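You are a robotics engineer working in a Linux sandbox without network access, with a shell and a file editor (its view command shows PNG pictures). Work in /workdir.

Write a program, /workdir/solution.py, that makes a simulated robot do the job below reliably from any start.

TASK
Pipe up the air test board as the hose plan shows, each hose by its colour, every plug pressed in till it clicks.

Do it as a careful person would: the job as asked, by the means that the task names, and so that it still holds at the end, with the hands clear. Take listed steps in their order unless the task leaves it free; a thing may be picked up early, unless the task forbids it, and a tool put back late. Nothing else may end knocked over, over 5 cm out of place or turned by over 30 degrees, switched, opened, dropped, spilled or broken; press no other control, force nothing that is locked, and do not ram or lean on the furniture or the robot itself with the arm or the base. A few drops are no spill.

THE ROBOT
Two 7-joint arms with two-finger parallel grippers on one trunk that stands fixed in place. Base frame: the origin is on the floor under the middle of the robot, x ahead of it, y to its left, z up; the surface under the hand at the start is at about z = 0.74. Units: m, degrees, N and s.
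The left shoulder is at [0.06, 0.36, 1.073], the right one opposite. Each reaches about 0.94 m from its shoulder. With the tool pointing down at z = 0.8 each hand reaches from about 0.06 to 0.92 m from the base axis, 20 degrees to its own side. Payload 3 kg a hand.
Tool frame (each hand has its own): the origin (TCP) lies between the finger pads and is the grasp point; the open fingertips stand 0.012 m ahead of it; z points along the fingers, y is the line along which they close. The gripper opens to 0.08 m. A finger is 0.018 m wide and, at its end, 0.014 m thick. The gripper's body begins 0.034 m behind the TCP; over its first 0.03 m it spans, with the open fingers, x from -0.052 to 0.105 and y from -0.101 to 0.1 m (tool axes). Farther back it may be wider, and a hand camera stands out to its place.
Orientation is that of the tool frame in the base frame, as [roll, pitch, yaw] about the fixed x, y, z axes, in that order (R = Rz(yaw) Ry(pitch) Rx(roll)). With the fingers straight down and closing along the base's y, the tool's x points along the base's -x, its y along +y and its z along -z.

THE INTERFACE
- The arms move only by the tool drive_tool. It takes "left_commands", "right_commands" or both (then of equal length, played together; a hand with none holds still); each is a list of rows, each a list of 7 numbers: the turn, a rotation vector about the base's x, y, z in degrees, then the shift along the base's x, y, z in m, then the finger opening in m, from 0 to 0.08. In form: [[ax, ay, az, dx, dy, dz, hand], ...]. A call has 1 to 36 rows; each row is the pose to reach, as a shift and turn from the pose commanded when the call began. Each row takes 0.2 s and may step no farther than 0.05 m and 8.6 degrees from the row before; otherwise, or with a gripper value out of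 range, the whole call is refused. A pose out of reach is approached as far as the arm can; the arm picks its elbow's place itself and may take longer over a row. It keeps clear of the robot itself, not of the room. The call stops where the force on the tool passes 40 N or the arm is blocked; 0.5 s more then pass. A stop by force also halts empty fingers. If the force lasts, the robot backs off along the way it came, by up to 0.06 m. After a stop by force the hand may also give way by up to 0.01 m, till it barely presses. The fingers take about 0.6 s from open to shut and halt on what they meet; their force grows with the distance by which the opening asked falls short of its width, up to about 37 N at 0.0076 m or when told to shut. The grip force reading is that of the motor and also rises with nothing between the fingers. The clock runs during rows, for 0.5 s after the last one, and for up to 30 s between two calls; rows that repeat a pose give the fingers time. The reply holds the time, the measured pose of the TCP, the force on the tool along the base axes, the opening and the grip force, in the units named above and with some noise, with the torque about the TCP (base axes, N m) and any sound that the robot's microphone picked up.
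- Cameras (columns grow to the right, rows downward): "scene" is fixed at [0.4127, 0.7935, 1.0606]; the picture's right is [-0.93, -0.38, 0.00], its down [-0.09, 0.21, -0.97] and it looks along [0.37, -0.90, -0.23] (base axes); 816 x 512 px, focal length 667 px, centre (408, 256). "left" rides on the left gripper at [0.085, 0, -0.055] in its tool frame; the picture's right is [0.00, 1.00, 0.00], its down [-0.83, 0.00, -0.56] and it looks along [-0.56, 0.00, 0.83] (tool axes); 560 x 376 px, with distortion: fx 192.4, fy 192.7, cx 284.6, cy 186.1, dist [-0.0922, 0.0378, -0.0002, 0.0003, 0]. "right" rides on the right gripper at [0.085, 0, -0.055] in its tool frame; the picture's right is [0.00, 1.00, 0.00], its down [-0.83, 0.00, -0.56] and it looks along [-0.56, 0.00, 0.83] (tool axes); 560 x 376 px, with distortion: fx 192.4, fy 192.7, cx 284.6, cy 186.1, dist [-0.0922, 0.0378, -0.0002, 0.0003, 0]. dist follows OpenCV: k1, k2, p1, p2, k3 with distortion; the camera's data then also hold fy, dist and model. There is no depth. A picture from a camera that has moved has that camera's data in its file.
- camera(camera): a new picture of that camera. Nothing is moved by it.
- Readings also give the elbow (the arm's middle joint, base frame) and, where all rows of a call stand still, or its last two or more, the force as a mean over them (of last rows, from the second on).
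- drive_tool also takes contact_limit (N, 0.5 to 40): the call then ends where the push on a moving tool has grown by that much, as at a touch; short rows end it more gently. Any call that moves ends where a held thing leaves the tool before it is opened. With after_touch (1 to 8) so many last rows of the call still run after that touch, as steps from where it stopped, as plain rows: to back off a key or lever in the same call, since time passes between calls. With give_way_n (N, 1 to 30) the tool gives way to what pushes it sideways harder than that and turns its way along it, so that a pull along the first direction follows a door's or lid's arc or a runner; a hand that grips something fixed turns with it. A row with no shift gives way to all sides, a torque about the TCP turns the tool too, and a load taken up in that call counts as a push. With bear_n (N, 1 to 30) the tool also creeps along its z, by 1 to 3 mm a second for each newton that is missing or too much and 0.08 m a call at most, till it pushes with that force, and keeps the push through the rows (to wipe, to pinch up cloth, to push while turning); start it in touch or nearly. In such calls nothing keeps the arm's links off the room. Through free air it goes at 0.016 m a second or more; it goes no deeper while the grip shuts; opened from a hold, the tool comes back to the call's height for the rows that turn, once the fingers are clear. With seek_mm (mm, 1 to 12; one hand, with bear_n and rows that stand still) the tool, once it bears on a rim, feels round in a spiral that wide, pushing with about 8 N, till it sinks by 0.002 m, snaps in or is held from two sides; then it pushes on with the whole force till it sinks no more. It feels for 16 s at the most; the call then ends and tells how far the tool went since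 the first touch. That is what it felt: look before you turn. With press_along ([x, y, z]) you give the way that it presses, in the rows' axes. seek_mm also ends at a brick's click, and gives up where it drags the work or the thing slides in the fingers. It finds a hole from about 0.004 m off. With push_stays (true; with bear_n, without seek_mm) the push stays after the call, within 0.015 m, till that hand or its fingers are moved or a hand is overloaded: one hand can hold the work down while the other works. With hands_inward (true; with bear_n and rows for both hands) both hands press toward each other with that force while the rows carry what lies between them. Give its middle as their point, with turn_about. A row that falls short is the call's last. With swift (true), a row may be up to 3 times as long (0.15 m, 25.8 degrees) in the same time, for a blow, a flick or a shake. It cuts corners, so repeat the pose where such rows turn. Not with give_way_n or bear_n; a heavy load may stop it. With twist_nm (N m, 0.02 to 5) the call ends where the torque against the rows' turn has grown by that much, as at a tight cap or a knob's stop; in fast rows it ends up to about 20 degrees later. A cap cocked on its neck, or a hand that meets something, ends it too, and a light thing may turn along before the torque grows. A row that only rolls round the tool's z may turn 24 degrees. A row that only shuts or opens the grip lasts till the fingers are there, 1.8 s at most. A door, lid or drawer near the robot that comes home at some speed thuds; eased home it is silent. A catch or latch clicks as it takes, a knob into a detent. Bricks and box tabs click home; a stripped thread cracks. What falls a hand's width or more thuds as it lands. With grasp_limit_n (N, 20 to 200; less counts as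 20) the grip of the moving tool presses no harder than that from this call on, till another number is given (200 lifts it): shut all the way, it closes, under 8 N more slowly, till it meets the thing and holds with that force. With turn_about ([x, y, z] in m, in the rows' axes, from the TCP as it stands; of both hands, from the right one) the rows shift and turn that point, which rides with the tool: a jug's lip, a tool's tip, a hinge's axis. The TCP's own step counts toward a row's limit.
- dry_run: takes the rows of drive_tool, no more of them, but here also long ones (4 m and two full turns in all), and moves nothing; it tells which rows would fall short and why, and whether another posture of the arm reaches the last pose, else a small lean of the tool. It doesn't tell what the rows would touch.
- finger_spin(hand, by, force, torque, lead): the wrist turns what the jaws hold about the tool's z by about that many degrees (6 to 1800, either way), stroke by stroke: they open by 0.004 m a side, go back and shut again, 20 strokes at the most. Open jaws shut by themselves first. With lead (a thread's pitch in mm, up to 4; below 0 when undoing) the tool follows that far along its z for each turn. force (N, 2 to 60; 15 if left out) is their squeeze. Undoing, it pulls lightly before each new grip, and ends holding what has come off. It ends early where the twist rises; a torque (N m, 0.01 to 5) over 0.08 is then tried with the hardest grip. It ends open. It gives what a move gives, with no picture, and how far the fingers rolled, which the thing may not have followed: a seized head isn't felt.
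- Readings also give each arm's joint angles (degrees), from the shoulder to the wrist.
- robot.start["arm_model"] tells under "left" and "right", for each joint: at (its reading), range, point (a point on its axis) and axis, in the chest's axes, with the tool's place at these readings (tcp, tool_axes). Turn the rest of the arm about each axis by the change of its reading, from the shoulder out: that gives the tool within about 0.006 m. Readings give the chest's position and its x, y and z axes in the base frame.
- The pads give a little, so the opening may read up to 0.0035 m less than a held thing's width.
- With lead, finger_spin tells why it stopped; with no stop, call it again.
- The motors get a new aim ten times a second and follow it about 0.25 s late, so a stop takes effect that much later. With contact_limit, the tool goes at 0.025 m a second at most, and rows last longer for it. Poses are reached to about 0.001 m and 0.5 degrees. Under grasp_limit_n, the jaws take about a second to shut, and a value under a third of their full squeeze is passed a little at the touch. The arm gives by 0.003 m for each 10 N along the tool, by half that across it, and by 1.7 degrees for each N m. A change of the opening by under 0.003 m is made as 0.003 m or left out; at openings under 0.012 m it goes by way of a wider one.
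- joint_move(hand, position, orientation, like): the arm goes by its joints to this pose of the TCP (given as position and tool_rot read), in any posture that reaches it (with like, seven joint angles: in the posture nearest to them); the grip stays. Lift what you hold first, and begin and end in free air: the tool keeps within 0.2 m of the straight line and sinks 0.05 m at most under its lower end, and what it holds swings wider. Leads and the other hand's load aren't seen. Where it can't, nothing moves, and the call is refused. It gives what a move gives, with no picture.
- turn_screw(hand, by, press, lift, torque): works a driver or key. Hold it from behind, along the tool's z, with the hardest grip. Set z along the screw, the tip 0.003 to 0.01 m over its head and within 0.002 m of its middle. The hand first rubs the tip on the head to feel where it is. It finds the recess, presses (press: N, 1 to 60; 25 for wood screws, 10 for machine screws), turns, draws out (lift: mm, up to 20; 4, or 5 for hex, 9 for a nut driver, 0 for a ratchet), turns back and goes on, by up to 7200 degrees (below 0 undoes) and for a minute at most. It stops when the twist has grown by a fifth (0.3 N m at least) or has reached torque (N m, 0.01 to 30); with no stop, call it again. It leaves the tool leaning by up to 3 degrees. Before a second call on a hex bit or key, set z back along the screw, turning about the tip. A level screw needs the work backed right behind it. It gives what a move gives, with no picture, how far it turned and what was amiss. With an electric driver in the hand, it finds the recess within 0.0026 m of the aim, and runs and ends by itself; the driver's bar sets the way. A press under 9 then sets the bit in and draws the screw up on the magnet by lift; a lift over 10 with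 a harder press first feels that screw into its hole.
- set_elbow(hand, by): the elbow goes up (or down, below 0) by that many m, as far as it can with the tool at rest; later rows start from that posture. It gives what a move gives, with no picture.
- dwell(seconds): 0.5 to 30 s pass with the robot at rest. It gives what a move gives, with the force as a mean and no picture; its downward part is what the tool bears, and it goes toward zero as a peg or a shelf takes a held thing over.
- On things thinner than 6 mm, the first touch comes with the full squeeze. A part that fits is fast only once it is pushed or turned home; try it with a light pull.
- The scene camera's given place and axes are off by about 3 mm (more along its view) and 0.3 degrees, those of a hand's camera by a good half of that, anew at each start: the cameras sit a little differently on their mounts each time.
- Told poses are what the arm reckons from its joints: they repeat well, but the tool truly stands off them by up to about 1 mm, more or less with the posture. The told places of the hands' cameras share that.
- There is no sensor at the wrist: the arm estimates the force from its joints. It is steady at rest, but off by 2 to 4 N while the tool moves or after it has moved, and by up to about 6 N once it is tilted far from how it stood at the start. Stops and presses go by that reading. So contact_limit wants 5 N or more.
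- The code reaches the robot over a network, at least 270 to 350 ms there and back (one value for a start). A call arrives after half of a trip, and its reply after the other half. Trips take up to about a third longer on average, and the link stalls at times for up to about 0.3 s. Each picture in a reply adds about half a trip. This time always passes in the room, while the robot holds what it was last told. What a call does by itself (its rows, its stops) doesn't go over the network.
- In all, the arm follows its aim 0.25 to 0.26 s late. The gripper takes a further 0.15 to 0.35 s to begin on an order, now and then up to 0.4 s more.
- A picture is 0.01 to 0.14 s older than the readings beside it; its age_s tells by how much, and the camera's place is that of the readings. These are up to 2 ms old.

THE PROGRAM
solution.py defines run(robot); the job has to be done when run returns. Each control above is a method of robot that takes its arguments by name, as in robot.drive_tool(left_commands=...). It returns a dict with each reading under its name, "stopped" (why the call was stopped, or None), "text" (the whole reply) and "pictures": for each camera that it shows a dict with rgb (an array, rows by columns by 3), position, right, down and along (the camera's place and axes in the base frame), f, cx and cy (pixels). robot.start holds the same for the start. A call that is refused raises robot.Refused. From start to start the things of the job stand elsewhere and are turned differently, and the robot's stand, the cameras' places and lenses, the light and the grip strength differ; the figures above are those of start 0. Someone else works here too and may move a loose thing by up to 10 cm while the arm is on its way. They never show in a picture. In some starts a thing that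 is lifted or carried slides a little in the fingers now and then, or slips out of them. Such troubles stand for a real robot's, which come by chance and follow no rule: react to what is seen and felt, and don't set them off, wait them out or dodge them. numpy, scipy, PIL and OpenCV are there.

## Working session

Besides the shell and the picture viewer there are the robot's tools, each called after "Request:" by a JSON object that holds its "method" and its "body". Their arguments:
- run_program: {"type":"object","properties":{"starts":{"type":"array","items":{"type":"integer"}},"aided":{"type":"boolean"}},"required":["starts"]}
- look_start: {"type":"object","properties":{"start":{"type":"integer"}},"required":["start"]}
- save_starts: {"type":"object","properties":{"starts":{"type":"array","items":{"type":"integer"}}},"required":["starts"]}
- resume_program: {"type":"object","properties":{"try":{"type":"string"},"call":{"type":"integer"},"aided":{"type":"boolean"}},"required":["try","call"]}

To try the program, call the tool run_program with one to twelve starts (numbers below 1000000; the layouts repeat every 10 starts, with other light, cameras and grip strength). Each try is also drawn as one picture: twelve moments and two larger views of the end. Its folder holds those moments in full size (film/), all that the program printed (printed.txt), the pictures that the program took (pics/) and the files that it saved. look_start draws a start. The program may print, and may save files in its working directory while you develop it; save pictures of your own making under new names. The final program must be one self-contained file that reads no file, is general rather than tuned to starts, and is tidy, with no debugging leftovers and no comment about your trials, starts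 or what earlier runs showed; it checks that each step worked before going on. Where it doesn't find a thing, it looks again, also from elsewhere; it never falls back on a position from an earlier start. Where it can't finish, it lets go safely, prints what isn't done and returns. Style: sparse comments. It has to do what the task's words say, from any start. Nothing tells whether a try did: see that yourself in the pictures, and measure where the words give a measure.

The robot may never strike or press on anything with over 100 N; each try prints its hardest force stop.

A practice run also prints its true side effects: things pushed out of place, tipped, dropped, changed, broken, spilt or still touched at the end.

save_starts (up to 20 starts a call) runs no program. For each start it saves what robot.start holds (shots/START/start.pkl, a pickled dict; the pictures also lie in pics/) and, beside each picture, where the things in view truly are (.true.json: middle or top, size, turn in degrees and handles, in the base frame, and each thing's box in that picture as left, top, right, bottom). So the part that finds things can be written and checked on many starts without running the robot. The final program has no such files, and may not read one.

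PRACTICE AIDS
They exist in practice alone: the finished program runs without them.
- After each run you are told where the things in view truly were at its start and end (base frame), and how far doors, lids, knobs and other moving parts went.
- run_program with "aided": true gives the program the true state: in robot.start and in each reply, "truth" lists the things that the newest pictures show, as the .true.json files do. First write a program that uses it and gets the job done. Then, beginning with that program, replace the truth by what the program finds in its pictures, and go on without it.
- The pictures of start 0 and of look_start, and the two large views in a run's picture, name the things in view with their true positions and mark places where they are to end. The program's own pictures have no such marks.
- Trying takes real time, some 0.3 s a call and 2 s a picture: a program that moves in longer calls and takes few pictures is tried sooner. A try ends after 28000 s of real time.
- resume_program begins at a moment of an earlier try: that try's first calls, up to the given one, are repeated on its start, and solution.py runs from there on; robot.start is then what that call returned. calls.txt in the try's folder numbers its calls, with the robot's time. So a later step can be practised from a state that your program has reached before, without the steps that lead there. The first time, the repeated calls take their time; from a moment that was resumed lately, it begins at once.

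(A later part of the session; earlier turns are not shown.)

```bash
cd /workdir && awk '/^fetch/{n++} n>=6' runs/039_start89/log.txt | grep -v look | sed -E 's/ q\[[^]]*\]//g' | cut -c1-150 | head -150
```

```text
fetch [] after #318
  #319 t995 gap693 room199 need0 l [724.7 347.4 948.5] y90 l-34 F[-1  1  1] w79.8 r [ 724.  -471.8  948. ] y-90 l-34 F[ 2 -2  2] w79.8 
  #322 t1001 gap644 room217 need0 r [ 689.  -459.3 1029.9] y0 l0 F[ 2 -1  0] w79.8 
  #323 t1004 gap575 room67 need0 l [810.3 284.6 813.3] y52 l-0 F[-1  1  2] w20.9 
  #325 t1007 gap586 room7 need0 l [809.9 284.7 753.6] y51 l0 F[-1  2  3] w12.9 
  #326 t1009 gap594 room7 need0 l [809.9 284.8 753.8] y51 l0 F[-1  3  3] w2.8 
catch ['right'] after #326
hoist ['left'] after #326
  #327 t1016 gap536 room32 need0 l [ 655.1  277.  1189.7] y-70 l45 F[0 3 2] w2.8 
  #328 t1022 gap140 room134 need0 r [666.8 108.3 976.6] y50 l47 F[ 3 -3  4] w49.9 
  #330 t1024 gap140 room155 need0 r [630.1 187.8 977.8] y50 l47 F[ 4 -2  2] w49.9 
  #332 t1026 gap140 room164 need0 r [630.2 187.7 977.9] y50 l47 F[ 4 -2  2] w49.9 
  #334 t1028 gap140 room164 need0 r [630.2 187.7 977.9] y50 l47 F[ 4 -2  2] w49.9 
  sight [669.7 237.  969.8] slant -1 aside 4 score 0.84
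  #336 t1031 gap104 room160 need0 r [663.5 229.5 977.6] y50 l46 F[ 3 -2  4] w38.0 
  #337 t1033 gap104 room162 need0 r [663.4 229.5 977.5] y50 l46 F[ 3 -2  3] w13.1 
let_go ['left'] after #337
  #338 t1039 gap95 room162 need0 l [ 620.8  370.7 1190.3] y-70 l45 F[0 3 1] w50.1 r [ 654.2 -311.8 1189.4] y70 l45 F[ 3 -2  3] w13.1  heard: thud
catch ['left'] after #338
hoist ['right'] after #338
  #339 t1045 gap151 room121 need0 l [ 667.4 -142.5  978. ] y-50 l47 F[1 4 2] w50.1 
  #341 t1048 gap172 room95 need0 l [ 598.1 -236.3  937.3] y-50 l47 F[-1  2  2] w50.1 
  #343 t1050 gap172 room97 need0 l [ 598.1 -236.3  937.4] y-50 l47 F[-1  2  2] w50.1 
  sight [ 636.5 -281.4  929.3] slant 10 aside 2 score 1.00
  #345 t1052 gap165 room94 need0 l [ 630.3 -274.   934.9] y-50 l57 F[-1  2  3] w37.0 
  #346 t1054 gap165 room94 need0 l [ 630.2 -274.   934.8] y-50 l57 F[0 2 3] w12.9 
insert ['left', 'GATE BACK'] after #346
pivot ['left'] after #346
  #347 t1060 gap46 room94 need271 l [724.5  10.4 938.4] y-0 l17 F[-2  1  2] w12.9 r [ 774.3 -149.5 1010.3] y80 l32 F[ 2 -2  3] w13.1 
  #348 t1066 gap20 room36 need211 l [723.9  10.9 846.7] y-1 l10 F[-1  0  3] w12.9 r [ 774.2 -119.2  917.9] y80 l32 F[ 3 -3  2] w13.1 
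  #349 t1070 gap13 room2 need210 l [707.8  11.3 857.9] y-0 l10 F[-1  0  1] w12.9 
  #350 t1082 gap13 room21 need217 l [803.2  39.5 859.8] y20 l15 F[-1  1  2] w12.9 r [830.9 -97.7 917.9] y70 l40 F[ 3 -3  3] w13.1 
  measured False at [-6.  0. 15.] angle 15.0 side 0.0 tip [ 0.1  0.  37.7] score 1.00
  #353 t1085 gap16 room35 need187 l [803.1  39.3 880.2] y20 l15 F[-1  1  2] w12.9 r [ 831.  -102.6  918.2] y70 l40 F[ 3 -2  3] w13.1 
  measured False at [-6.  0. 15.] angle 15.0 side 0.0 tip [ 0.1  0.  37.7] score 1.00
  #356 t1089 gap16 room53 need177 l [803.   39.4 900.2] y20 l15 F[-1  2  3] w12.9 r [831.2 -97.4 918. ] y70 l40 F[ 3 -3  3] w13.1 
  measured False at [-6.  0. 15.] angle 15.0 side 0.0 tip [ 0.1  0.  37.7] score 1.00
  #359 t1092 gap22 room53 need180 l [803.4  39.  919.7] y20 l15 F[-1  0  2] w12.9 r [ 831.4 -102.4  918.4] y70 l40 F[ 2 -3  3] w13.1 
  measured False at [-6.  0. 15.] angle 15.0 side 0.0 tip [ 0.1  0.  37.7] score 1.00
back_off [] after #361
TROUBLE this grip does not bring the plug into port GATE BACK
  #362 t1096 gap22 room53 need180 l [803.4  39.  919.7] y20 l15 F[-1  1  2] w12.9 r [ 831.4 -102.4  918.4] y70 l40 F[ 2 -3  3] w13.1 
  #363 t1097 gap22 room53 need180 l [803.4  39.  919.7] y20 l15 F[-1  1  2] w12.9 r [ 831.4 -102.4  918.4] y70 l40 F[ 3 -3  3] w13.1 
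let_go ['left'] after #363
  #364 t1103 gap23 room65 need179 l [ 655.2 -152.1 1160.1] y-80 l15 F[ 1 -1  2] w12.9 r [ 654.3 -311.9 1189.7] y70 l15 F[ 2 -2  1] w13.1 
  #365 t1108 gap82 room306 need0 l [ 637.8  -54.5 1160. ] y-80 l15 F[0 1 1] w49.9 r [ 654.3 -312.  1189.5] y70 l45 F[ 3 -2  3] w13.1 
catch ['left'] after #365
hoist ['right'] after #365
  #366 t1111 gap151 room121 need0 l [ 667.9 -143.1  977.6] y-50 l47 F[0 3 3] w49.9 
  #368 t1114 gap179 room86 need0 l [ 605.2 -228.9  930.3] y-50 l47 F[-1  2  1] w49.9 
  #370 t1116 gap180 room86 need0 l [ 605.5 -228.5  930.2] y-50 l47 F[-1  2  1] w49.9 
  sight [ 643.6 -271.6  922.4] slant 6 aside -4 score 0.94
  #372 t1119 gap166 room86 need0 l [ 637.  -264.4  929.1] y-50 l53 F[1 3 3] w37.7 
  #373 t1121 gap166 room86 need0 l [ 637.1 -264.3  928.9] y-50 l53 F[1 3 3] w13.1 
insert ['left', 'GATE BACK'] after #373
pivot ['left'] after #373
  #374 t1126 gap46 room92 need273 l [724.8  10.6 938.8] y-0 l17 F[-3  1  2] w13.1 r [ 774.2 -148.8 1009.5] y80 l32 F[ 2 -2  3] w13.1 
  #375 t1132 gap20 room36 need211 l [724.2  10.5 847. ] y-0 l10 F[-1  0  0] w13.1 r [ 774.5 -119.5  918.7] y80 l32 F[ 2 -3  3] w13.1 
  #376 t1136 gap13 room2 need210 l [707.9  10.4 858.6] y-0 l10 F[0 2 0] w13.1 
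  #377 t1148 gap13 room21 need217 l [803.3  39.1 860.3] y20 l15 F[-1  1  2] w13.1 r [831.  -97.7 918.1] y70 l40 F[ 3 -2  4] w13.1 
  measured False at [-6.  0. 15.] angle 15.0 side 0.0 tip [ 0.1  0.  37.7] score 1.00
  #380 t1152 gap16 room35 need187 l [803.5  39.1 879.6] y20 l15 F[-2  2  3] w13.1 r [ 831.7 -102.1  918. ] y70 l40 F[ 3 -2  3] w13.1 
  measured False at [-6.  0. 15.] angle 15.0 side 0.0 tip [ 0.1  0.  37.7] score 1.00
  #383 t1156 gap16 room53 need177 l [803.5  39.5 900. ] y20 l15 F[-2  2  1] w13.1 r [831.7 -97.5 918. ] y70 l40 F[ 3 -3  3] w13.1 
  measured False at [-6.  0. 15.] angle 15.0 side 0.0 tip [ 0.1  0.  37.7] score 1.00
  #386 t1159 gap22 room53 need180 l [803.4  39.6 920.3] y20 l15 F[-2  0  2] w13.1 r [ 831.2 -102.3  918.3] y70 l40 F[ 2 -2  3] w13.1 
  measured False at [-6.  0. 15.] angle 15.0 side 0.0 tip [ 0.1  0.  37.7] score 1.00
back_off [] after #388
TROUBLE this grip does not bring the plug into port GATE BACK
  #389 t1162 gap22 room53 need180 l [803.4  39.6 920.1] y20 l15 F[-2  0  2] w13.1 r [ 831.2 -102.2  918.2] y70 l40 F[ 2 -2  3] w13.1 
  #390 t1163 gap22 room53 need180 l [803.4  39.6 920.1] y20 l15 F[-2  0  2] w13.1 r [ 831.2 -102.2  918.2] y70 l40 F[ 2 -2  3] w13.1 
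let_go ['left'] after #390
  #391 t1169 gap23 room65 need179 l [ 654.6 -153.7 1160.6] y-80 l15 F[-1  1  2] w13.1 r [ 654.  -312.7 1190.1] y70 l15 F[ 2 -2  2] w12.9 
  #392 t1173 gap82 room306 need0 l [ 637.1  -53.8 1160.2] y-80 l15 F[-1  2 -1] w49.9 r [ 654.  -313.1 1190.2] y70 l45 F[ 2 -2  3] w12.9 
catch ['left'] after #392
hoist ['right'] after #392
  #393 t1177 gap151 room121 need0 l [ 667.4 -142.3  977.9] y-50 l47 F[0 2 3] w49.9 
  #395 t1179 gap192 room85 need0 l [ 589.4 -198.8  930.6] y-50 l47 F[0 3 2] w49.9 
  #397 t1182 gap203 room85 need0 l [ 589.2 -199.   930.5] y-50 l47 F[0 3 2] w49.9 
  #399 t1184 gap203 room85 need0 l [ 589.2 -198.9  930.5] y-50 l47 F[0 3 1] w49.9 
  sight [ 649.3 -262.6  920.6] slant 6 aside -4 score 1.00
  #401 t1187 gap170 room80 need0 l [ 642.7 -255.7  927.1] y-50 l53 F[0 3 1] w38.0 
  #402 t1189 gap170 room80 need0 l [ 642.7 -255.5  927. ] y-50 l53 F[0 3 1] w12.9 
insert ['left', 'GATE BACK'] after #402
pivot ['left'] after #402
  #403 t1194 gap46 room89 need276 l [724.6  11.1 938.4] y-0 l17 F[-2  0  2] w12.9 r [ 775.4 -149.5 1009.5] y79 l32 F[ 2 -1  3] w12.9 
  #404 t1199 gap20 room36 need211 l [724.4  10.8 847. ] y-0 l10 F[0 1 3] w12.9 r [ 774.7 -119.4  918.5] y80 l32 F[ 2 -1  3] w12.9 
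  #405 t1203 gap13 room2 need210 l [707.8  11.5 857.8] y-0 l10 F[-2  0  1] w13.1 
  #406 t1216 gap13 room21 need217 l [803.4  39.7 860.3] y20 l15 F[-1  0  2] w13.1 r [831.6 -97.3 918.3] y70 l40 F[ 3 -2  3] w12.9 
  measured False at [-6.  0. 15.] angle 15.0 side 0.0 tip [ 0.1  0.  37.7] score 1.00
  #409 t1220 gap16 room35 need187 l [803.4  39.6 880.3] y20 l15 F[-1  0  3] w13.1 r [ 832.  -102.6  918.4] y70 l40 F[ 3 -2  3] w12.9 
  measured False at [-6.  0. 15.] angle 15.0 side 0.0 tip [ 0.1  0.  37.7] score 1.00
  #412 t1223 gap16 room53 need177 l [803.3  39.8 899.6] y20 l15 F[-2  0  3] w13.1 r [831.2 -97.3 918.4] y70 l40 F[ 2 -3  3] w12.9 
  measured False at [-6.  0. 15.] angle 15.0 side 0.0 tip [ 0.1  0.  37.7] score 1.00
  #415 t1227 gap22 room53 need180 l [803.4  39.4 920.2] y20 l15 F[-3  0  2] w13.1 r [ 831.5 -102.1  918.8] y70 l40 F[ 2 -1  3] w12.9 
  measured False at [-6.  0. 15.] angle 15.0 side 0.0 tip [ 0.1  0.  37.7] score 1.00
back_off [] after #417
TROUBLE this grip does not bring the plug into port GATE BACK
  #418 t1230 gap22 room53 need180 l [803.4  39.4 920. ] y20 l15 F[-3  0  2] w13.1 r [ 831.5 -102.   918.6] y70 l40 F[ 2 -1  3] w12.9 
  #419 t1232 gap22 room53 need180 l [803.4  39.4 920. ] y20 l15 F[-3  0  2] w13.1 r [ 831.5 -102.   918.6] y70 l40 F[ 2 -1  3] w12.9 
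lay_down [] after #419
let_go ['right'] after #419
  #420 t1238 gap23 room65 need179 l [ 654.8  276.5 1190.6] y-70 l15 F[-2  1  2] w13.1 r [ 654.4  116.5 1160. ] y80 l15 F[ 2 -2  2] w12.9 
  #421 t1241 gap82 room313 need0 l [ 655.   276.4 1190.1] y-70 l15 F[-1  0  1] w13.1 r [ 636.4   18.6 1159.4] y80 l15 F[ 3 -2  2] w49.9 
hoist ['left'] after #421
  #422 t1242 gap175 room409 need0 l [ 654.7  277.4 1190.3] y-70 l10 F[-1  2  2] w13.1 
  #423 t1261 gap177 room29 need0 l [680.3 435.3 776.5] y-0 l0 F[-2  1  5] w13.1 
  #424 t1263 gap373 room29 need0 l [680.2 434.9 775.2] y-0 l0 F[0 2 3] w50.1 r [ 636.3   18.3 1159.4] y80 l15 F[ 3 -2  2] w49.9 
back_off [] after #424
TROUBLE this grip does not bring the plug into port GATE BACK
  #425 t1265 gap373 room29 need0 l [680.1 434.9 775.1] y-0 l0 F[0 2 3] w50.1 r [ 636.3   18.3 1159.4] y80 l15 F[ 3 -2  2] w49.9 
  #426 t1273 gap373 room66 need0 l [680.  434.7 958.6] y-0 l0 F[-2  0  0] w50.1 r [ 636.4   18.2 1331.8] y80 l15 F[ 2 -1  3] w49.9  right hand out of 
fetch [] after #426
  #427 t1280 gap374 room199 need0 l [724.9 348.2 948.4] y90 l-34 F[-1  3  2] w80.0 r [ 723.5 -471.2  948.2] y-90 l-34 F[ 1 -3  3] w79.8 
  #430 t1286 gap644 room217 need0 r [ 689.8 -460.2 1029.6] y0 l0 F[ 2 -2  2] w79.8 
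  #431 t1288 gap644 room217 need0 r [ 689.9 -459.8 1030.6] y0 l-0 F[ 1 -1  0] w79.8 
  #432 t1290 gap666 room68 need0 l [688.1 437.7 816.5] y76 l-45 F[-1  2  3] w30.6 
  #434 t1293 gap771 room8 need0 l [688.1 437.7 756.4] y76 l-45 F[-1  2  2] w22.5 
  #435 t1296 gap777 room8 need0 l [688.1 437.7 756.4] y76 l-45 F[-1  2  2] w12.6 
catch ['right'] after #435
hoist ['left'] after #435
  #436 t1303 gap585 room33 need0 l [ 654.6  276.6 1191.1] y-70 l21 F[-2  1  0] w12.6 
  #437 t1305 gap617 room410 need0 l [ 654.4  277.7 1190.1] y-70 l45 F[0 2 2] w12.6 
  #438 t1311 gap140 room135 need0 r [667.5 107.  976.6] y50 l47 F[ 4 -1  3] w49.9 
  #440 t1313 gap164 room147 need0 r [592.3 207.6 943.2] y50 l47 F[ 2 -1  2] w49.9 
  #442 t1315 gap164 room155 need0 r [592.4 207.4 943.2] y50 l47 F[ 2 -1  2] w49.9 
  sight [630.1 251.2 936.8] slant 30 aside 1 score 0.89
  #444 t1318 gap164 room128 need0 r [623.3 241.6 941.1] y50 l60 F[ 4 -1  4] w36.8 
  #445 t1320 gap164 room128 need0 r [622.5 242.7 941.1] y50 l60 F[ 4 -2  4] w13.1 
insert ['left', 'GATE BACK'] after #445
pivot ['left'] after #445
  #446 t1325 gap46 room94 need272 l [723.6  10.5 938.6] y-0 l17 F[-2  1  2] w12.6 r [ 775.  -148.4 1010.1] y80 l32 F[ 2 -1  3] w13.1 
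  #447 t1331 gap20 room36 need222 l [723.5  10.6 847.1] y-0 l10 F[-2  0  4] w12.6 r [ 774.9 -119.   917.7] y80 l32 F[ 2 -1  3] w13.1 
  #448 t1335 gap13 room3 need219 l [708.2  10.8 857.8] y-0 l10 F[-1  3  1] w13.1 
  #449 t1348 gap13 room21 need228 l [803.7  39.9 859.6] y20 l15 F[-2  0  4] w13.1 r [832.1 -97.3 917.6] y70 l40 F[ 2 -2  4] w13.1 
  measured False at [-5.7  0.  14.7] angle 15.0 side 0.0 tip [ 0.4  0.  37.4] score 1.00
  #452 t1351 gap12 room35 need193 l [804.   39.8 880. ] y20 l15 F[-3  1  1] w13.1 r [832.2 -97.4 917.6] y70 l40 F[ 2 -2  4] w13.1 
  measured False at [-5.7  0.  14.7] angle 15.0 side 0.0 tip [ 0.4  0.  37.4] score 1.00
  #455 t1355 gap16 room53 need189 l [803.7  39.8 899.8] y20 l15 F[-1  2  3] w13.1 r [832.1 -97.4 917.7] y70 l40 F[ 2 -2  4] w13.1 
  measured False at [-5.7  0.  14.7] angle 15.0 side 0.0 tip [ 0.4  0.  37.4] score 1.00
  #458 t1358 gap17 room53 need187 l [803.7  39.6 919.4] y20 l15 F[-2  0  2] w13.1 r [832.1 -97.4 917.7] y70 l40 F[ 2 -2  4] w13.1 
  measured False at [-5.7  0.  14.7] angle 15.0 side 0.0 tip [ 0.4  0.  37.4] score 1.00
back_off [] after #460
TROUBLE this grip does not bring the plug into port GATE BACK
  #461 t1362 gap17 room53 need187 l [803.7  39.6 919.4] y20 l15 F[-2  0  2] w13.1 r [832.1 -97.4 917.7] y70 l40 F[ 2 -2  4] w13.1 
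  #462 t1363 gap17 room53 need187 l [803.7  39.6 919.4] y20 l15 F[-2  0  2] w13.1 r [832.1 -97.4 917.7] y70 l40 F[ 2 -2  4] w13.1 
let_go ['left'] after #462
  #463 t1369 gap19 room64 need186 l [ 654.9 -153.  1160.3] y-80 l15 F[0 3 3] w13.1 r [ 655.4 -312.  1189.6] y70 l15 F[2 0 2] w13.1 
  #464 t1373 gap82 room306 need0 l [ 637.5  -54.2 1159.5] y-80 l15 F[0 1 3] w50.1 r [ 654.8 -311.5 1189.7] y70 l30 F[ 2 -1  2] w13.1 
catch ['left'] after #464
```

```bash
cd /workdir && cat dev/see4.py; rm -f v/a.png; python3 dev/see4.py 4 0.85 039_start89:351 039_start89:352 039_start89:354 039_start89:355 039_start89:357 039_start89:358 039_start89:360 039_start89:361 039_start89:450 039_start89:451 039_start89:459 039_start89:460;  awk '/^fetch/{n++} n>=7' runs/039_start89/log.txt | grep -v "look\|^  #" | head -60 | cut -c1-120
```

```text
# see4.py cols scale run:call ...  whole views, upright
exec(open('dev/w.py').read())
ims=[]; sc=float(sys.argv[2])
for a in sys.argv[3:]:
    run,n=a.split(':'); run=glob.glob('runs/'+run+'*')[0]; fs=sorted(f for f in glob.glob(run+'/v*.pkl') if int(f[-8:-4])>=int(n))
    if not fs: continue
    D=load(fs[0]); v=as_view(D['view']); im=img(v,sc)[::-1,::-1].copy()
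    cv2.putText(im,f"{run[9:]}:{int(fs[0][-8:-4])} {v.hand} {D['step']}",(4,14),0,0.5,(0,255,0),1); ims.append(im)
tile(ims,int(sys.argv[1]))
fetch [] after #426
catch ['right'] after #435
hoist ['left'] after #435
  sight [630.1 251.2 936.8] slant 30 aside 1 score 0.89
insert ['left', 'GATE BACK'] after #445
pivot ['left'] after #445
  measured False at [-5.7  0.  14.7] angle 15.0 side 0.0 tip [ 0.4  0.  37.4] score 1.00
  measured False at [-5.7  0.  14.7] angle 15.0 side 0.0 tip [ 0.4  0.  37.4] score 1.00
  measured False at [-5.7  0.  14.7] angle 15.0 side 0.0 tip [ 0.4  0.  37.4] score 1.00
  measured False at [-5.7  0.  14.7] angle 15.0 side 0.0 tip [ 0.4  0.  37.4] score 1.00
back_off [] after #460
TROUBLE this grip does not bring the plug into port GATE BACK
let_go ['left'] after #462
catch ['left'] after #464
hoist ['right'] after #464
  sight [ 668.  -275.6  925.1] slant 21 aside -26 score 0.95
insert ['left', 'GATE BACK'] after #478
  measured True at [ 0.3 -0.3 13. ] angle 25.5 side 0.0 tip [10.4 -0.3 34.2] score 0.69
  measured True at [-0.1 -0.5 13.5] angle 27.3 side 0.0 tip [10.7 -0.5 34.4] score 0.81
enter ['left', 'GATE BACK'] after #485
sweep ['left', 'GATE BACK'] after #485
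press ['left', 'GATE BACK'] after #487
  play 0.6
  height -0.6
insert ['right', '1 B'] after #502
  measured True at [-1.1  0.8 12.6] angle 26.4 side 0.0 tip [ 9.3  0.8 33.7] score 0.66
enter ['right', '1 B'] after #507
sweep ['right', '1 B'] after #507
press ['right', '1 B'] after #509
  height -0.3
fetch [] after #516
catch ['right'] after #524
hoist ['left'] after #524
  sight [697.1 244.5 952.1] slant 2 aside 9 score 0.99
insert ['left', 'AIR'] after #534
  measured True at [-2.7 -0.6 12.7] angle 43.6 side -0.2 tip [13.5 -0.7 29.8] score 0.82
enter ['left', 'AIR'] after #538
sweep ['left', 'AIR'] after #538
press ['left', 'AIR'] after #540
  height -0.2
insert ['right', 'P'] after #545
  measured True at [ 2.3  0.4 11.7] angle 44.0 side -0.1 tip [18.6  0.3 28.6] score 0.62
enter ['right', 'P'] after #551
sweep ['right', 'P'] after #551
press ['right', 'P'] after #553
  height 0.6
inspect [] after #560
  height 0.6
  height 0.7
  height -0.2
  height -0.7
  height -0.0
  height 0.4
  height 0.0
  height 0.1
  height -0.2
  height 0.3
  height -0.2
  height 0.5
  height -0.1
```

View /workdir/v/a.png

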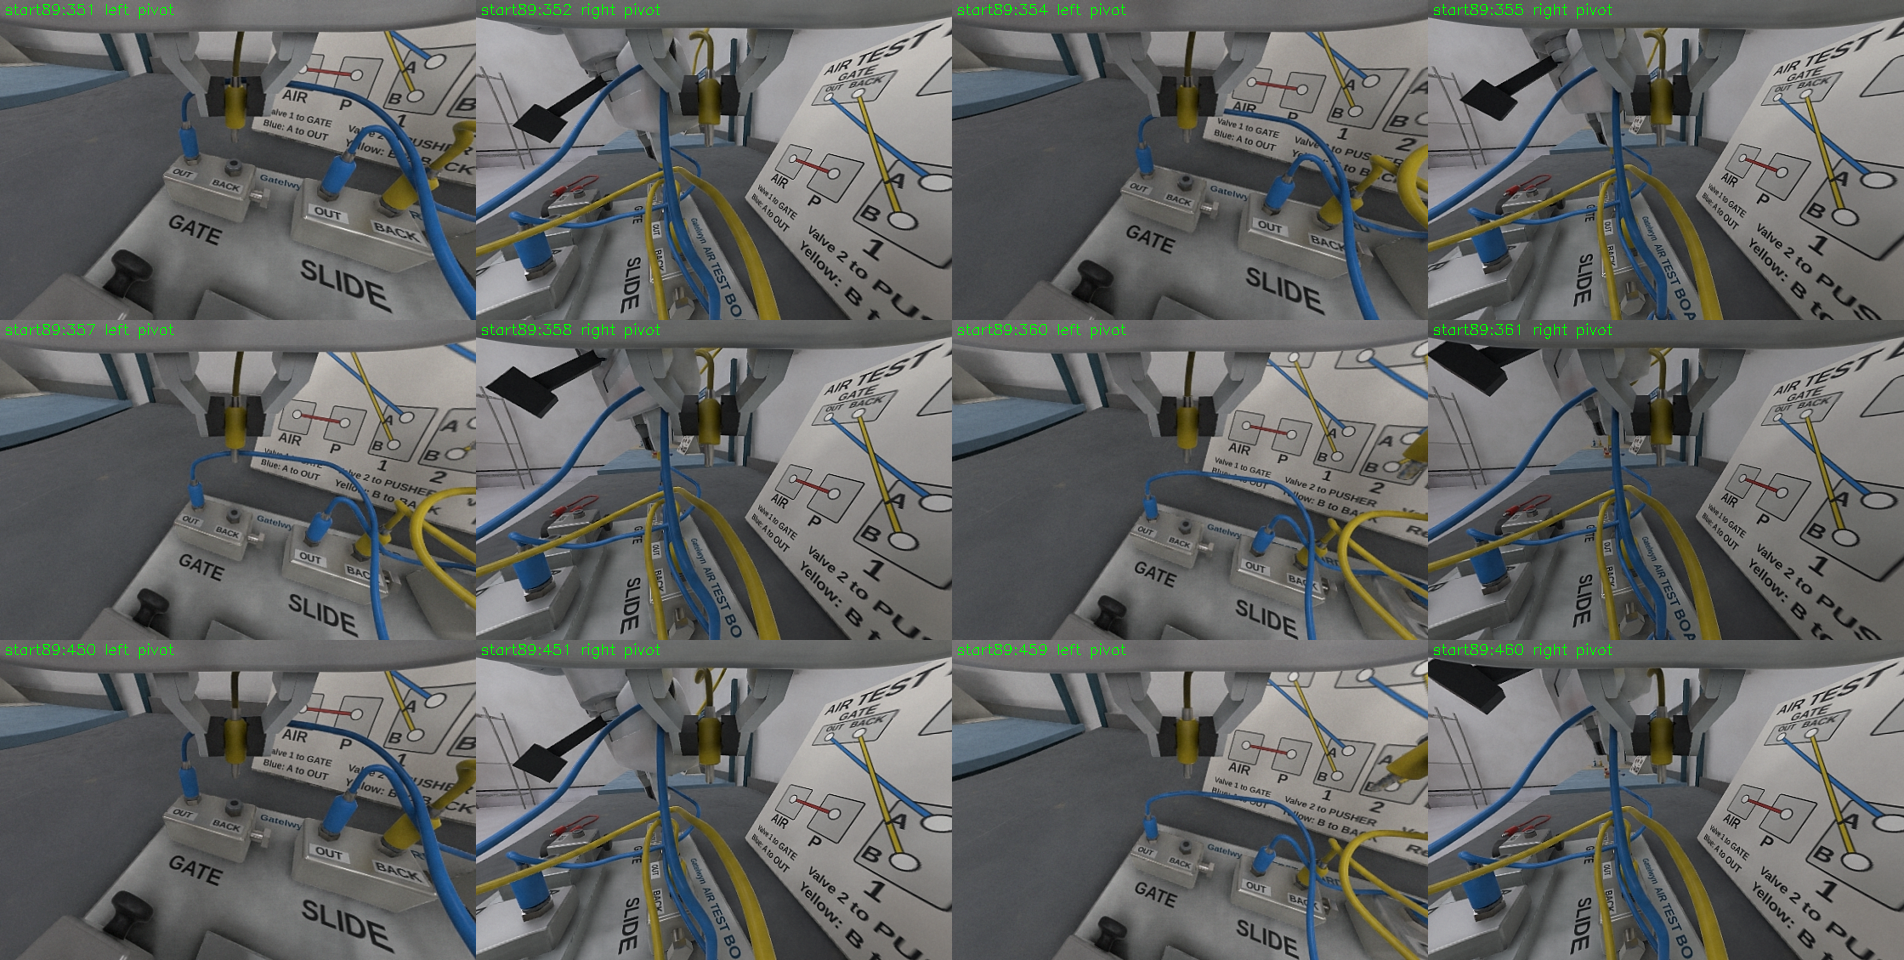

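```bash
cd /workdir && awk '/^fetch/{n++} n==4' runs/039_start89/log.txt | grep -v look | sed -E 's/ q\[[^]]*\]//g' | cut -c1-150 | sed -n 14,125p
```

```text
  sight [ 671.4 -273.7  907. ] slant -4 aside -4 score 0.96
  #165 t488 gap145 room66 need0 l [ 665.8 -266.7  914.2] y-50 l45 F[1 3 2] w38.0 
  #166 t490 gap145 room66 need0 l [ 665.8 -266.6  914.1] y-50 l45 F[1 3 2] w13.1 
let_go ['right'] after #166
  #167 t496 gap135 room66 need0 l [ 654.3  276.9 1189.7] y-70 l45 F[1 3 3] w13.1 r [ 620.2 -406.3 1189.5] y70 l45 F[ 2 -3  4] w49.9  heard: thud
catch ['right'] after #167
hoist ['left'] after #167
  #168 t502 gap140 room155 need0 r [667.3 107.4 977. ] y50 l47 F[ 3 -2  4] w49.9 
  #170 t504 gap170 room141 need0 r [600.2 202.9 936.1] y50 l47 F[ 4 -1  4] w49.9 
  #172 t507 gap170 room144 need0 r [600.2 202.7 936. ] y50 l47 F[ 4 -2  4] w49.9 
  sight [638.1 245.6 929.4] slant 24 aside 3 score 0.95
  #174 t509 gap170 room116 need0 r [631.  236.8 933.8] y50 l60 F[ 3 -1  4] w37.0 
  #175 t511 gap170 room116 need0 r [631.  236.8 934.3] y50 l60 F[ 4 -1  4] w13.1 
insert ['right', 'PUSHER OUT'] after #175
  #176 t516 gap46 room104 need275 l [ 832.     1.4 1001.6] y-70 l40 F[-1  2  1] w12.9 r [ 804.4 -158.5  937.8] y25 l22 F[ 3 -1  1] w13.1 
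  #177 t522 gap22 room20 need202 l [832.5 -29.7 917.6] y-70 l40 F[0 2 2] w12.9 r [ 804.9 -158.1  855.6] y25 l36 F[4 0 3] w13.1 
  measured True at [-1.6  0.6 13.5] angle 32.5 side 0.2 tip [11.   0.6 33.4] score 0.68
enter ['right', 'PUSHER OUT'] after #179
sweep ['right', 'PUSHER OUT'] after #179
  #180 t530 gap28 room6 need213 l [832.3 -14.9 918.2] y-70 l40 F[1 2 2] w12.9 r [ 803.3 -159.2  834.6] y25 l33 F[ 3 -1  1] w13.1 
  #181 t532 gap42 room15 need207 r [ 805.  -159.8  828.3] y25 l33 F[ 5 -2  8] w13.1 
press ['right', 'PUSHER OUT'] after #181
  #182 t535 gap52 room4 need218 r [ 804.5 -160.   822.1] y25 l34 F[ 4 -1 22] w13.1 
  #183 t536 gap64 room1 need220 r [ 804.6 -159.6  818. ] y25 l34 F[ 6  0 20] w13.1  heard: snap
  #184 t539 gap53 room-3 need209 r [ 804.5 -159.5  817.7] y25 l33 F[ 3 -1  2] w23.9 
  height -0.8
  #187 t547 gap35 room14 need225 l [832.4   5.1 918.1] y-70 l40 F[-1  2  1] w12.9 r [ 787.2 -147.5  966.5] y25 l33 F[ 5 -1  1] w23.9 
insert ['left', '2 A'] after #187
  #188 t551 gap86 room133 need225 r [ 690.3 -458.1 1029.4] y-0 l-0 F[ 2 -1  1] w23.9  heard: pop, thud
  #189 t564 gap166 room23 need237 l [ 697.1 -108.2  853.7] y-20 l49 F[-2  5  2] w12.6 
  #190 t570 gap59 room83 need167 r [ 775.7 -230.1  918. ] y80 l32 F[ 2 -1  2] w80.0 
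  measured True at [-2.4 -0.7 11.7] angle 93.3 side -0.1 tip [21.  -0.7 10.3] score 0.55
pivot ['left'] after #192
  #193 t576 gap88 room117 need134 r [ 689.2 -459.3 1029.6] y0 l-0 F[1 0 1] w80.0 
  #194 t591 gap166 room19 need237 l [732.1  11.3 830.1] y0 l10 F[0 2 4] w12.6 
  #195 t596 gap287 room-2 need229 l [702.1  11.6 864.4] y0 l10 F[-2  2  2] w12.6 
  #196 t608 gap154 room33 need267 l [ 690.8 -107.6  865.6] y-10 l15 F[-1  1  3] w12.6 
  #197 t613 gap36 room101 need167 r [ 776.  -260.4  918.1] y80 l32 F[ 2 -2  2] w80.0 
  measured True at [-2.8 -0.4 12.1] angle 92.3 side 0.0 tip [20.7 -0.3 11.1] score 0.71
pivot ['left'] after #199
  #200 t619 gap58 room135 need130 r [ 689.9 -459.4 1029.7] y-0 l0 F[2 0 2] w80.0 
  #201 t633 gap154 room20 need237 l [731.9  11.  830.8] y0 l10 F[0 1 2] w12.6 
  #202 t638 gap287 room-2 need229 l [701.8  11.5 864.2] y0 l10 F[-1  2  3] w12.6 
  #203 t650 gap154 room33 need267 l [ 690.6 -107.6  866. ] y-10 l15 F[-2  0  6] w12.6 
  #204 t655 gap36 room101 need167 r [ 775.6 -260.6  917.8] y80 l32 F[ 2 -1  3] w80.0 
  measured True at [-2.8 -0.5 12.2] angle 92.3 side 0.1 tip [20.7 -0.4 11.2] score 0.64
back_off [] after #206
TROUBLE this grip does not bring the plug into port 2 A
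  #207 t658 gap36 room33 need131 l [ 690.5 -107.7  866. ] y-10 l15 F[-1  3  1] w12.6 r [ 775.7 -260.5  917.6] y80 l32 F[ 2 -1  2] w80.0 
  #208 t660 gap36 room40 need133 l [ 690.6 -107.9  877.7] y-10 l15 F[-1  0  1] w12.6 r [ 775.6 -260.3  929.5] y80 l32 F[ 3 -2  2] w80.0 
  #209 t664 gap57 room142 need133 r [ 689.7 -459.  1029.6] y0 l0 F[ 2 -1  0] w80.0 
unplug ['PUSHER OUT'] after #209
  #210 t666 gap173 room284 need133 r [ 689.9 -459.3 1029.7] y-0 l0 F[ 2 -1  0] w24.2 
  #211 t671 gap59 room33 need192 l [832.5  -0.1 917.9] y-70 l40 F[0 2 3] w12.6 r [ 775.3 -176.6  937.5] y30 l15 F[3 0 3] w24.2 
  #212 t678 gap61 room19 need192 l [831.9 -29.8 918. ] y-70 l40 F[-1  2  2] w12.6 r [ 775.3 -175.1  847.9] y30 l47 F[ 4 -1  4] w24.2 
  #213 t680 gap68 room2 need170 r [ 803.7 -159.   816.9] y30 l47 F[ 3 -2  4] w24.2 
  #214 t682 gap68 room-2 need170 r [ 803.5 -159.   817.2] y30 l47 F[ 4 -2  4] w3.2 
  #215 t684 gap68 room2 need170 r [ 803.4 -159.1  817.4] y30 l47 F[ 3 -2  4] w24.4 
back_off [] after #215
TROUBLE the right hand missed its plug
  #216 t686 gap68 room11 need0 l [831.9 -29.8 918. ] y-70 l40 F[-1  2  2] w12.6 r [ 803.4 -159.1  817.3] y30 l47 F[ 3 -2  4] w24.4 
  #217 t689 gap68 room22 need0 l [832.3 -29.9 979. ] y-70 l40 F[-2  4  3] w12.6 r [ 803.5 -158.7  877.2] y30 l47 F[ 3 -1  3] w24.4 
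  #218 t693 gap55 room63 need0 r [ 690.6 -458.7 1029. ] y-0 l0 F[ 2 -1  1] w24.4 
catch ['right'] after #218
hoist ['left'] after #218
  #219 t704 gap292 room153 need0 l [ 679.8  -29.9 1190. ] y-70 l15 F[-2  1  3] w12.6 
  #220 t710 gap328 room340 need0 l [ 654.7  277.  1189.4] y-69 l45 F[0 3 2] w12.6 
  #221 t716 gap140 room134 need0 r [667.1 108.2 976.6] y50 l47 F[ 3 -2  4] w50.4 
  #223 t719 gap192 room113 need0 r [613.  174.  907.8] y50 l47 F[ 3 -2  3] w50.4 
  #225 t721 gap207 room113 need0 r [612.8 174.1 907.7] y50 l47 F[ 3 -2  3] w50.4 
  sight [650.6 217.4 901.7] slant -2 aside 12 score 0.94
  #227 t723 gap170 room102 need0 r [644.1 211.5 908.6] y50 l45 F[ 3 -2  3] w41.4 
  #228 t726 gap170 room102 need0 r [644.2 211.3 908.6] y50 l45 F[ 3 -2  3] w12.9 
let_go ['left'] after #228
  #229 t732 gap159 room102 need0 l [ 620.6  371.2 1189.4] y-70 l45 F[-2  1  2] w49.7 r [ 653.9 -311.  1188.5] y70 l45 F[ 3 -2  2] w12.9  heard: thud
catch ['left'] after #229
hoist ['right'] after #229
  #230 t737 gap151 room123 need0 l [ 667.1 -142.5  977. ] y-50 l47 F[-1  3  2] w49.7 
  #232 t740 gap176 room98 need0 l [ 594.3 -229.4  938.6] y-50 l47 F[0 4 3] w49.7 
  #234 t742 gap176 room98 need0 l [ 594.4 -229.3  938.6] y-50 l47 F[0 4 3] w49.7 
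  sight [ 632.5 -275.1  931.8] slant 32 aside 30 score 0.96
  #236 t744 gap172 room93 need0 l [ 625.8 -266.8  936.8] y-50 l60 F[-1  4  3] w46.7 
  #237 t747 gap172 room93 need0 l [ 625.7 -266.9  936.8] y-50 l60 F[-1  4  3] w13.1 
insert ['right', 'PUSHER OUT'] after #237
  #238 t752 gap49 room94 need279 l [ 832.    -1.6 1002.1] y-70 l40 F[-2  2  2] w13.1 r [ 804.1 -159.7  937.6] y30 l22 F[ 2 -1  2] w12.9 
  #239 t758 gap46 room23 need215 l [832.5 -30.2 917.8] y-70 l40 F[0 2 2] w13.1 r [ 803.3 -159.7  853.7] y30 l47 F[ 4 -1  3] w12.9 
  measured True at [-2.7  0.8 14.8] angle 48.7 side 0.0 tip [15.   0.8 30.3] score 0.74
enter ['right', 'PUSHER OUT'] after #241
sweep ['right', 'PUSHER OUT'] after #241
  #242 t766 gap55 room3 need224 l [831.9 -14.8 918. ] y-70 l40 F[0 3 2] w13.1 r [ 800.9 -161.6  831.8] y30 l49 F[5 0 3] w12.9 
  #243 t768 gap73 room8 need217 r [ 801.2 -161.3  824.9] y30 l49 F[ 3 -1 10] w12.6 
press ['right', 'PUSHER OUT'] after #243
  #244 t770 gap83 room1 need227 r [ 800.9 -162.1  814.9] y30 l50 F[ 8 -1 19] w12.6  heard: snap
  #245 t773 gap85 room-2 need220 r [ 801.  -162.   814.1] y30 l49 F[ 5 -1  4] w23.7 
  height 0.1
  #248 t782 gap56 room12 need237 l [832.    4.7 918. ] y-70 l40 F[1 1 2] w13.1 r [ 778.  -155.5  957. ] y30 l49 F[ 5 -2  2] w23.7 
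insert ['left', '2 A'] after #248
  #249 t786 gap76 room106 need237 r [ 689.8 -459.5 1029.4] y-0 l0 F[ 2 -1  1] w23.7 
  #250 t788 gap76 room106 need237 r [ 690.5 -460.  1030.3] y0 l-0 F[ 2 -1  0] w23.7 
  #251 t801 gap141 room30 need248 l [ 700.1 -112.1  857.3] y15 l27 F[-2 -2  4] w13.1 
  #252 t806 gap35 room108 need167 r [ 775.7 -270.7  917.5] y80 l32 F[ 3 -3  3] w80.0 
  measured False at [-1.  0. 12.] angle 27.7 side 0.0 tip [ 9.9  0.  32.8] score 1.00
  #255 t809 gap32 room37 need175 l [ 700.1 -112.3  876.7] y15 l27 F[-1  2  2] w13.1 
  measured True at [-0.9  0.  18.4] angle 26.5 side 0.1 tip [ 9.6  0.  39.4] score 0.74
enter ['left', '2 A'] after #257
sweep ['left', '2 A'] after #257
  #258 t818 gap35 room10 need177 l [ 697.  -113.1  840.2] y15 l27 F[-2 -1  2] w13.1 r [ 775.5 -285.1  917.4] y80 l32 F[ 2 -2  4] w80.0 
  #259 t820 gap51 room12 need163 l [ 696.6 -113.3  832.4] y15 l27 F[1 2 8] w13.1 
press ['left', '2 A'] after #259
  #260 t822 gap52 room2 need165 l [ 696.5 -113.   827.9] y15 l28 F[ 1  2 27] w13.1 
  #261 t824 gap55 room2 need165 l [ 696.5 -113.   827.9] y15 l28 F[ 1  2 27] w13.1 
  #262 t828 gap52 room-1 need168 l [ 696.6 -112.8  822.7] y15 l27 F[ 5  1 18] w13.1  heard: snap
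```

```bash
cd /workdir && rm -f v/a.png; python3 dev/see4.py 3 1.1 039_start89:178 039_start89:179 039_start89:185 039_start89:186 039_start89:191 039_start89:192; grep -n "^fetch" -A12 runs/039_start89/log.txt | sed -E 's/ q\[[^]]*\]//g' | cut -c1-150 | sed -n 43,56p
```

```text
199:fetch [] after #148
200-  #149 t452 gap693 room199 need0 l [724.4 348.5 947.9] y90 l-34 F[-1  2  2] w80.0 r [ 723.6 -472.   948.1] y-90 l-34 F[ 2 -2  4] w79.8 
201-  #150 look left
202-  #151 look right
203-  #152 t457 gap725 room217 need0 l [ 690.   460.7 1029.8] y-0 l0 F[-1  0  1] w80.0 
204-  #153 t460 gap669 room67 need0 r [ 702.6 -399.8  813. ] y-103 l0 F[0 0 0] w21.2 
205-  #154 look right
206-  #155 t463 gap679 room7 need0 r [ 701.6 -401.7  753.4] y-105 l0 F[2 0 1] w13.1 
207-  #156 t465 gap687 room7 need0 r [ 701.7 -401.7  753.4] y-105 l0 F[2 0 1] w3.0 
208-catch ['left'] after #156
209-hoist ['right'] after #156
210-  #157 t472 gap596 room32 need0 r [ 654.6 -311.6 1190.1] y70 l15 F[ 2 -2  2] w3.0 
211-  #158 t475 gap644 room361 need0 r [ 654.4 -312.1 1190.1] y70 l45 F[ 3 -2  4] w3.0 
--
```

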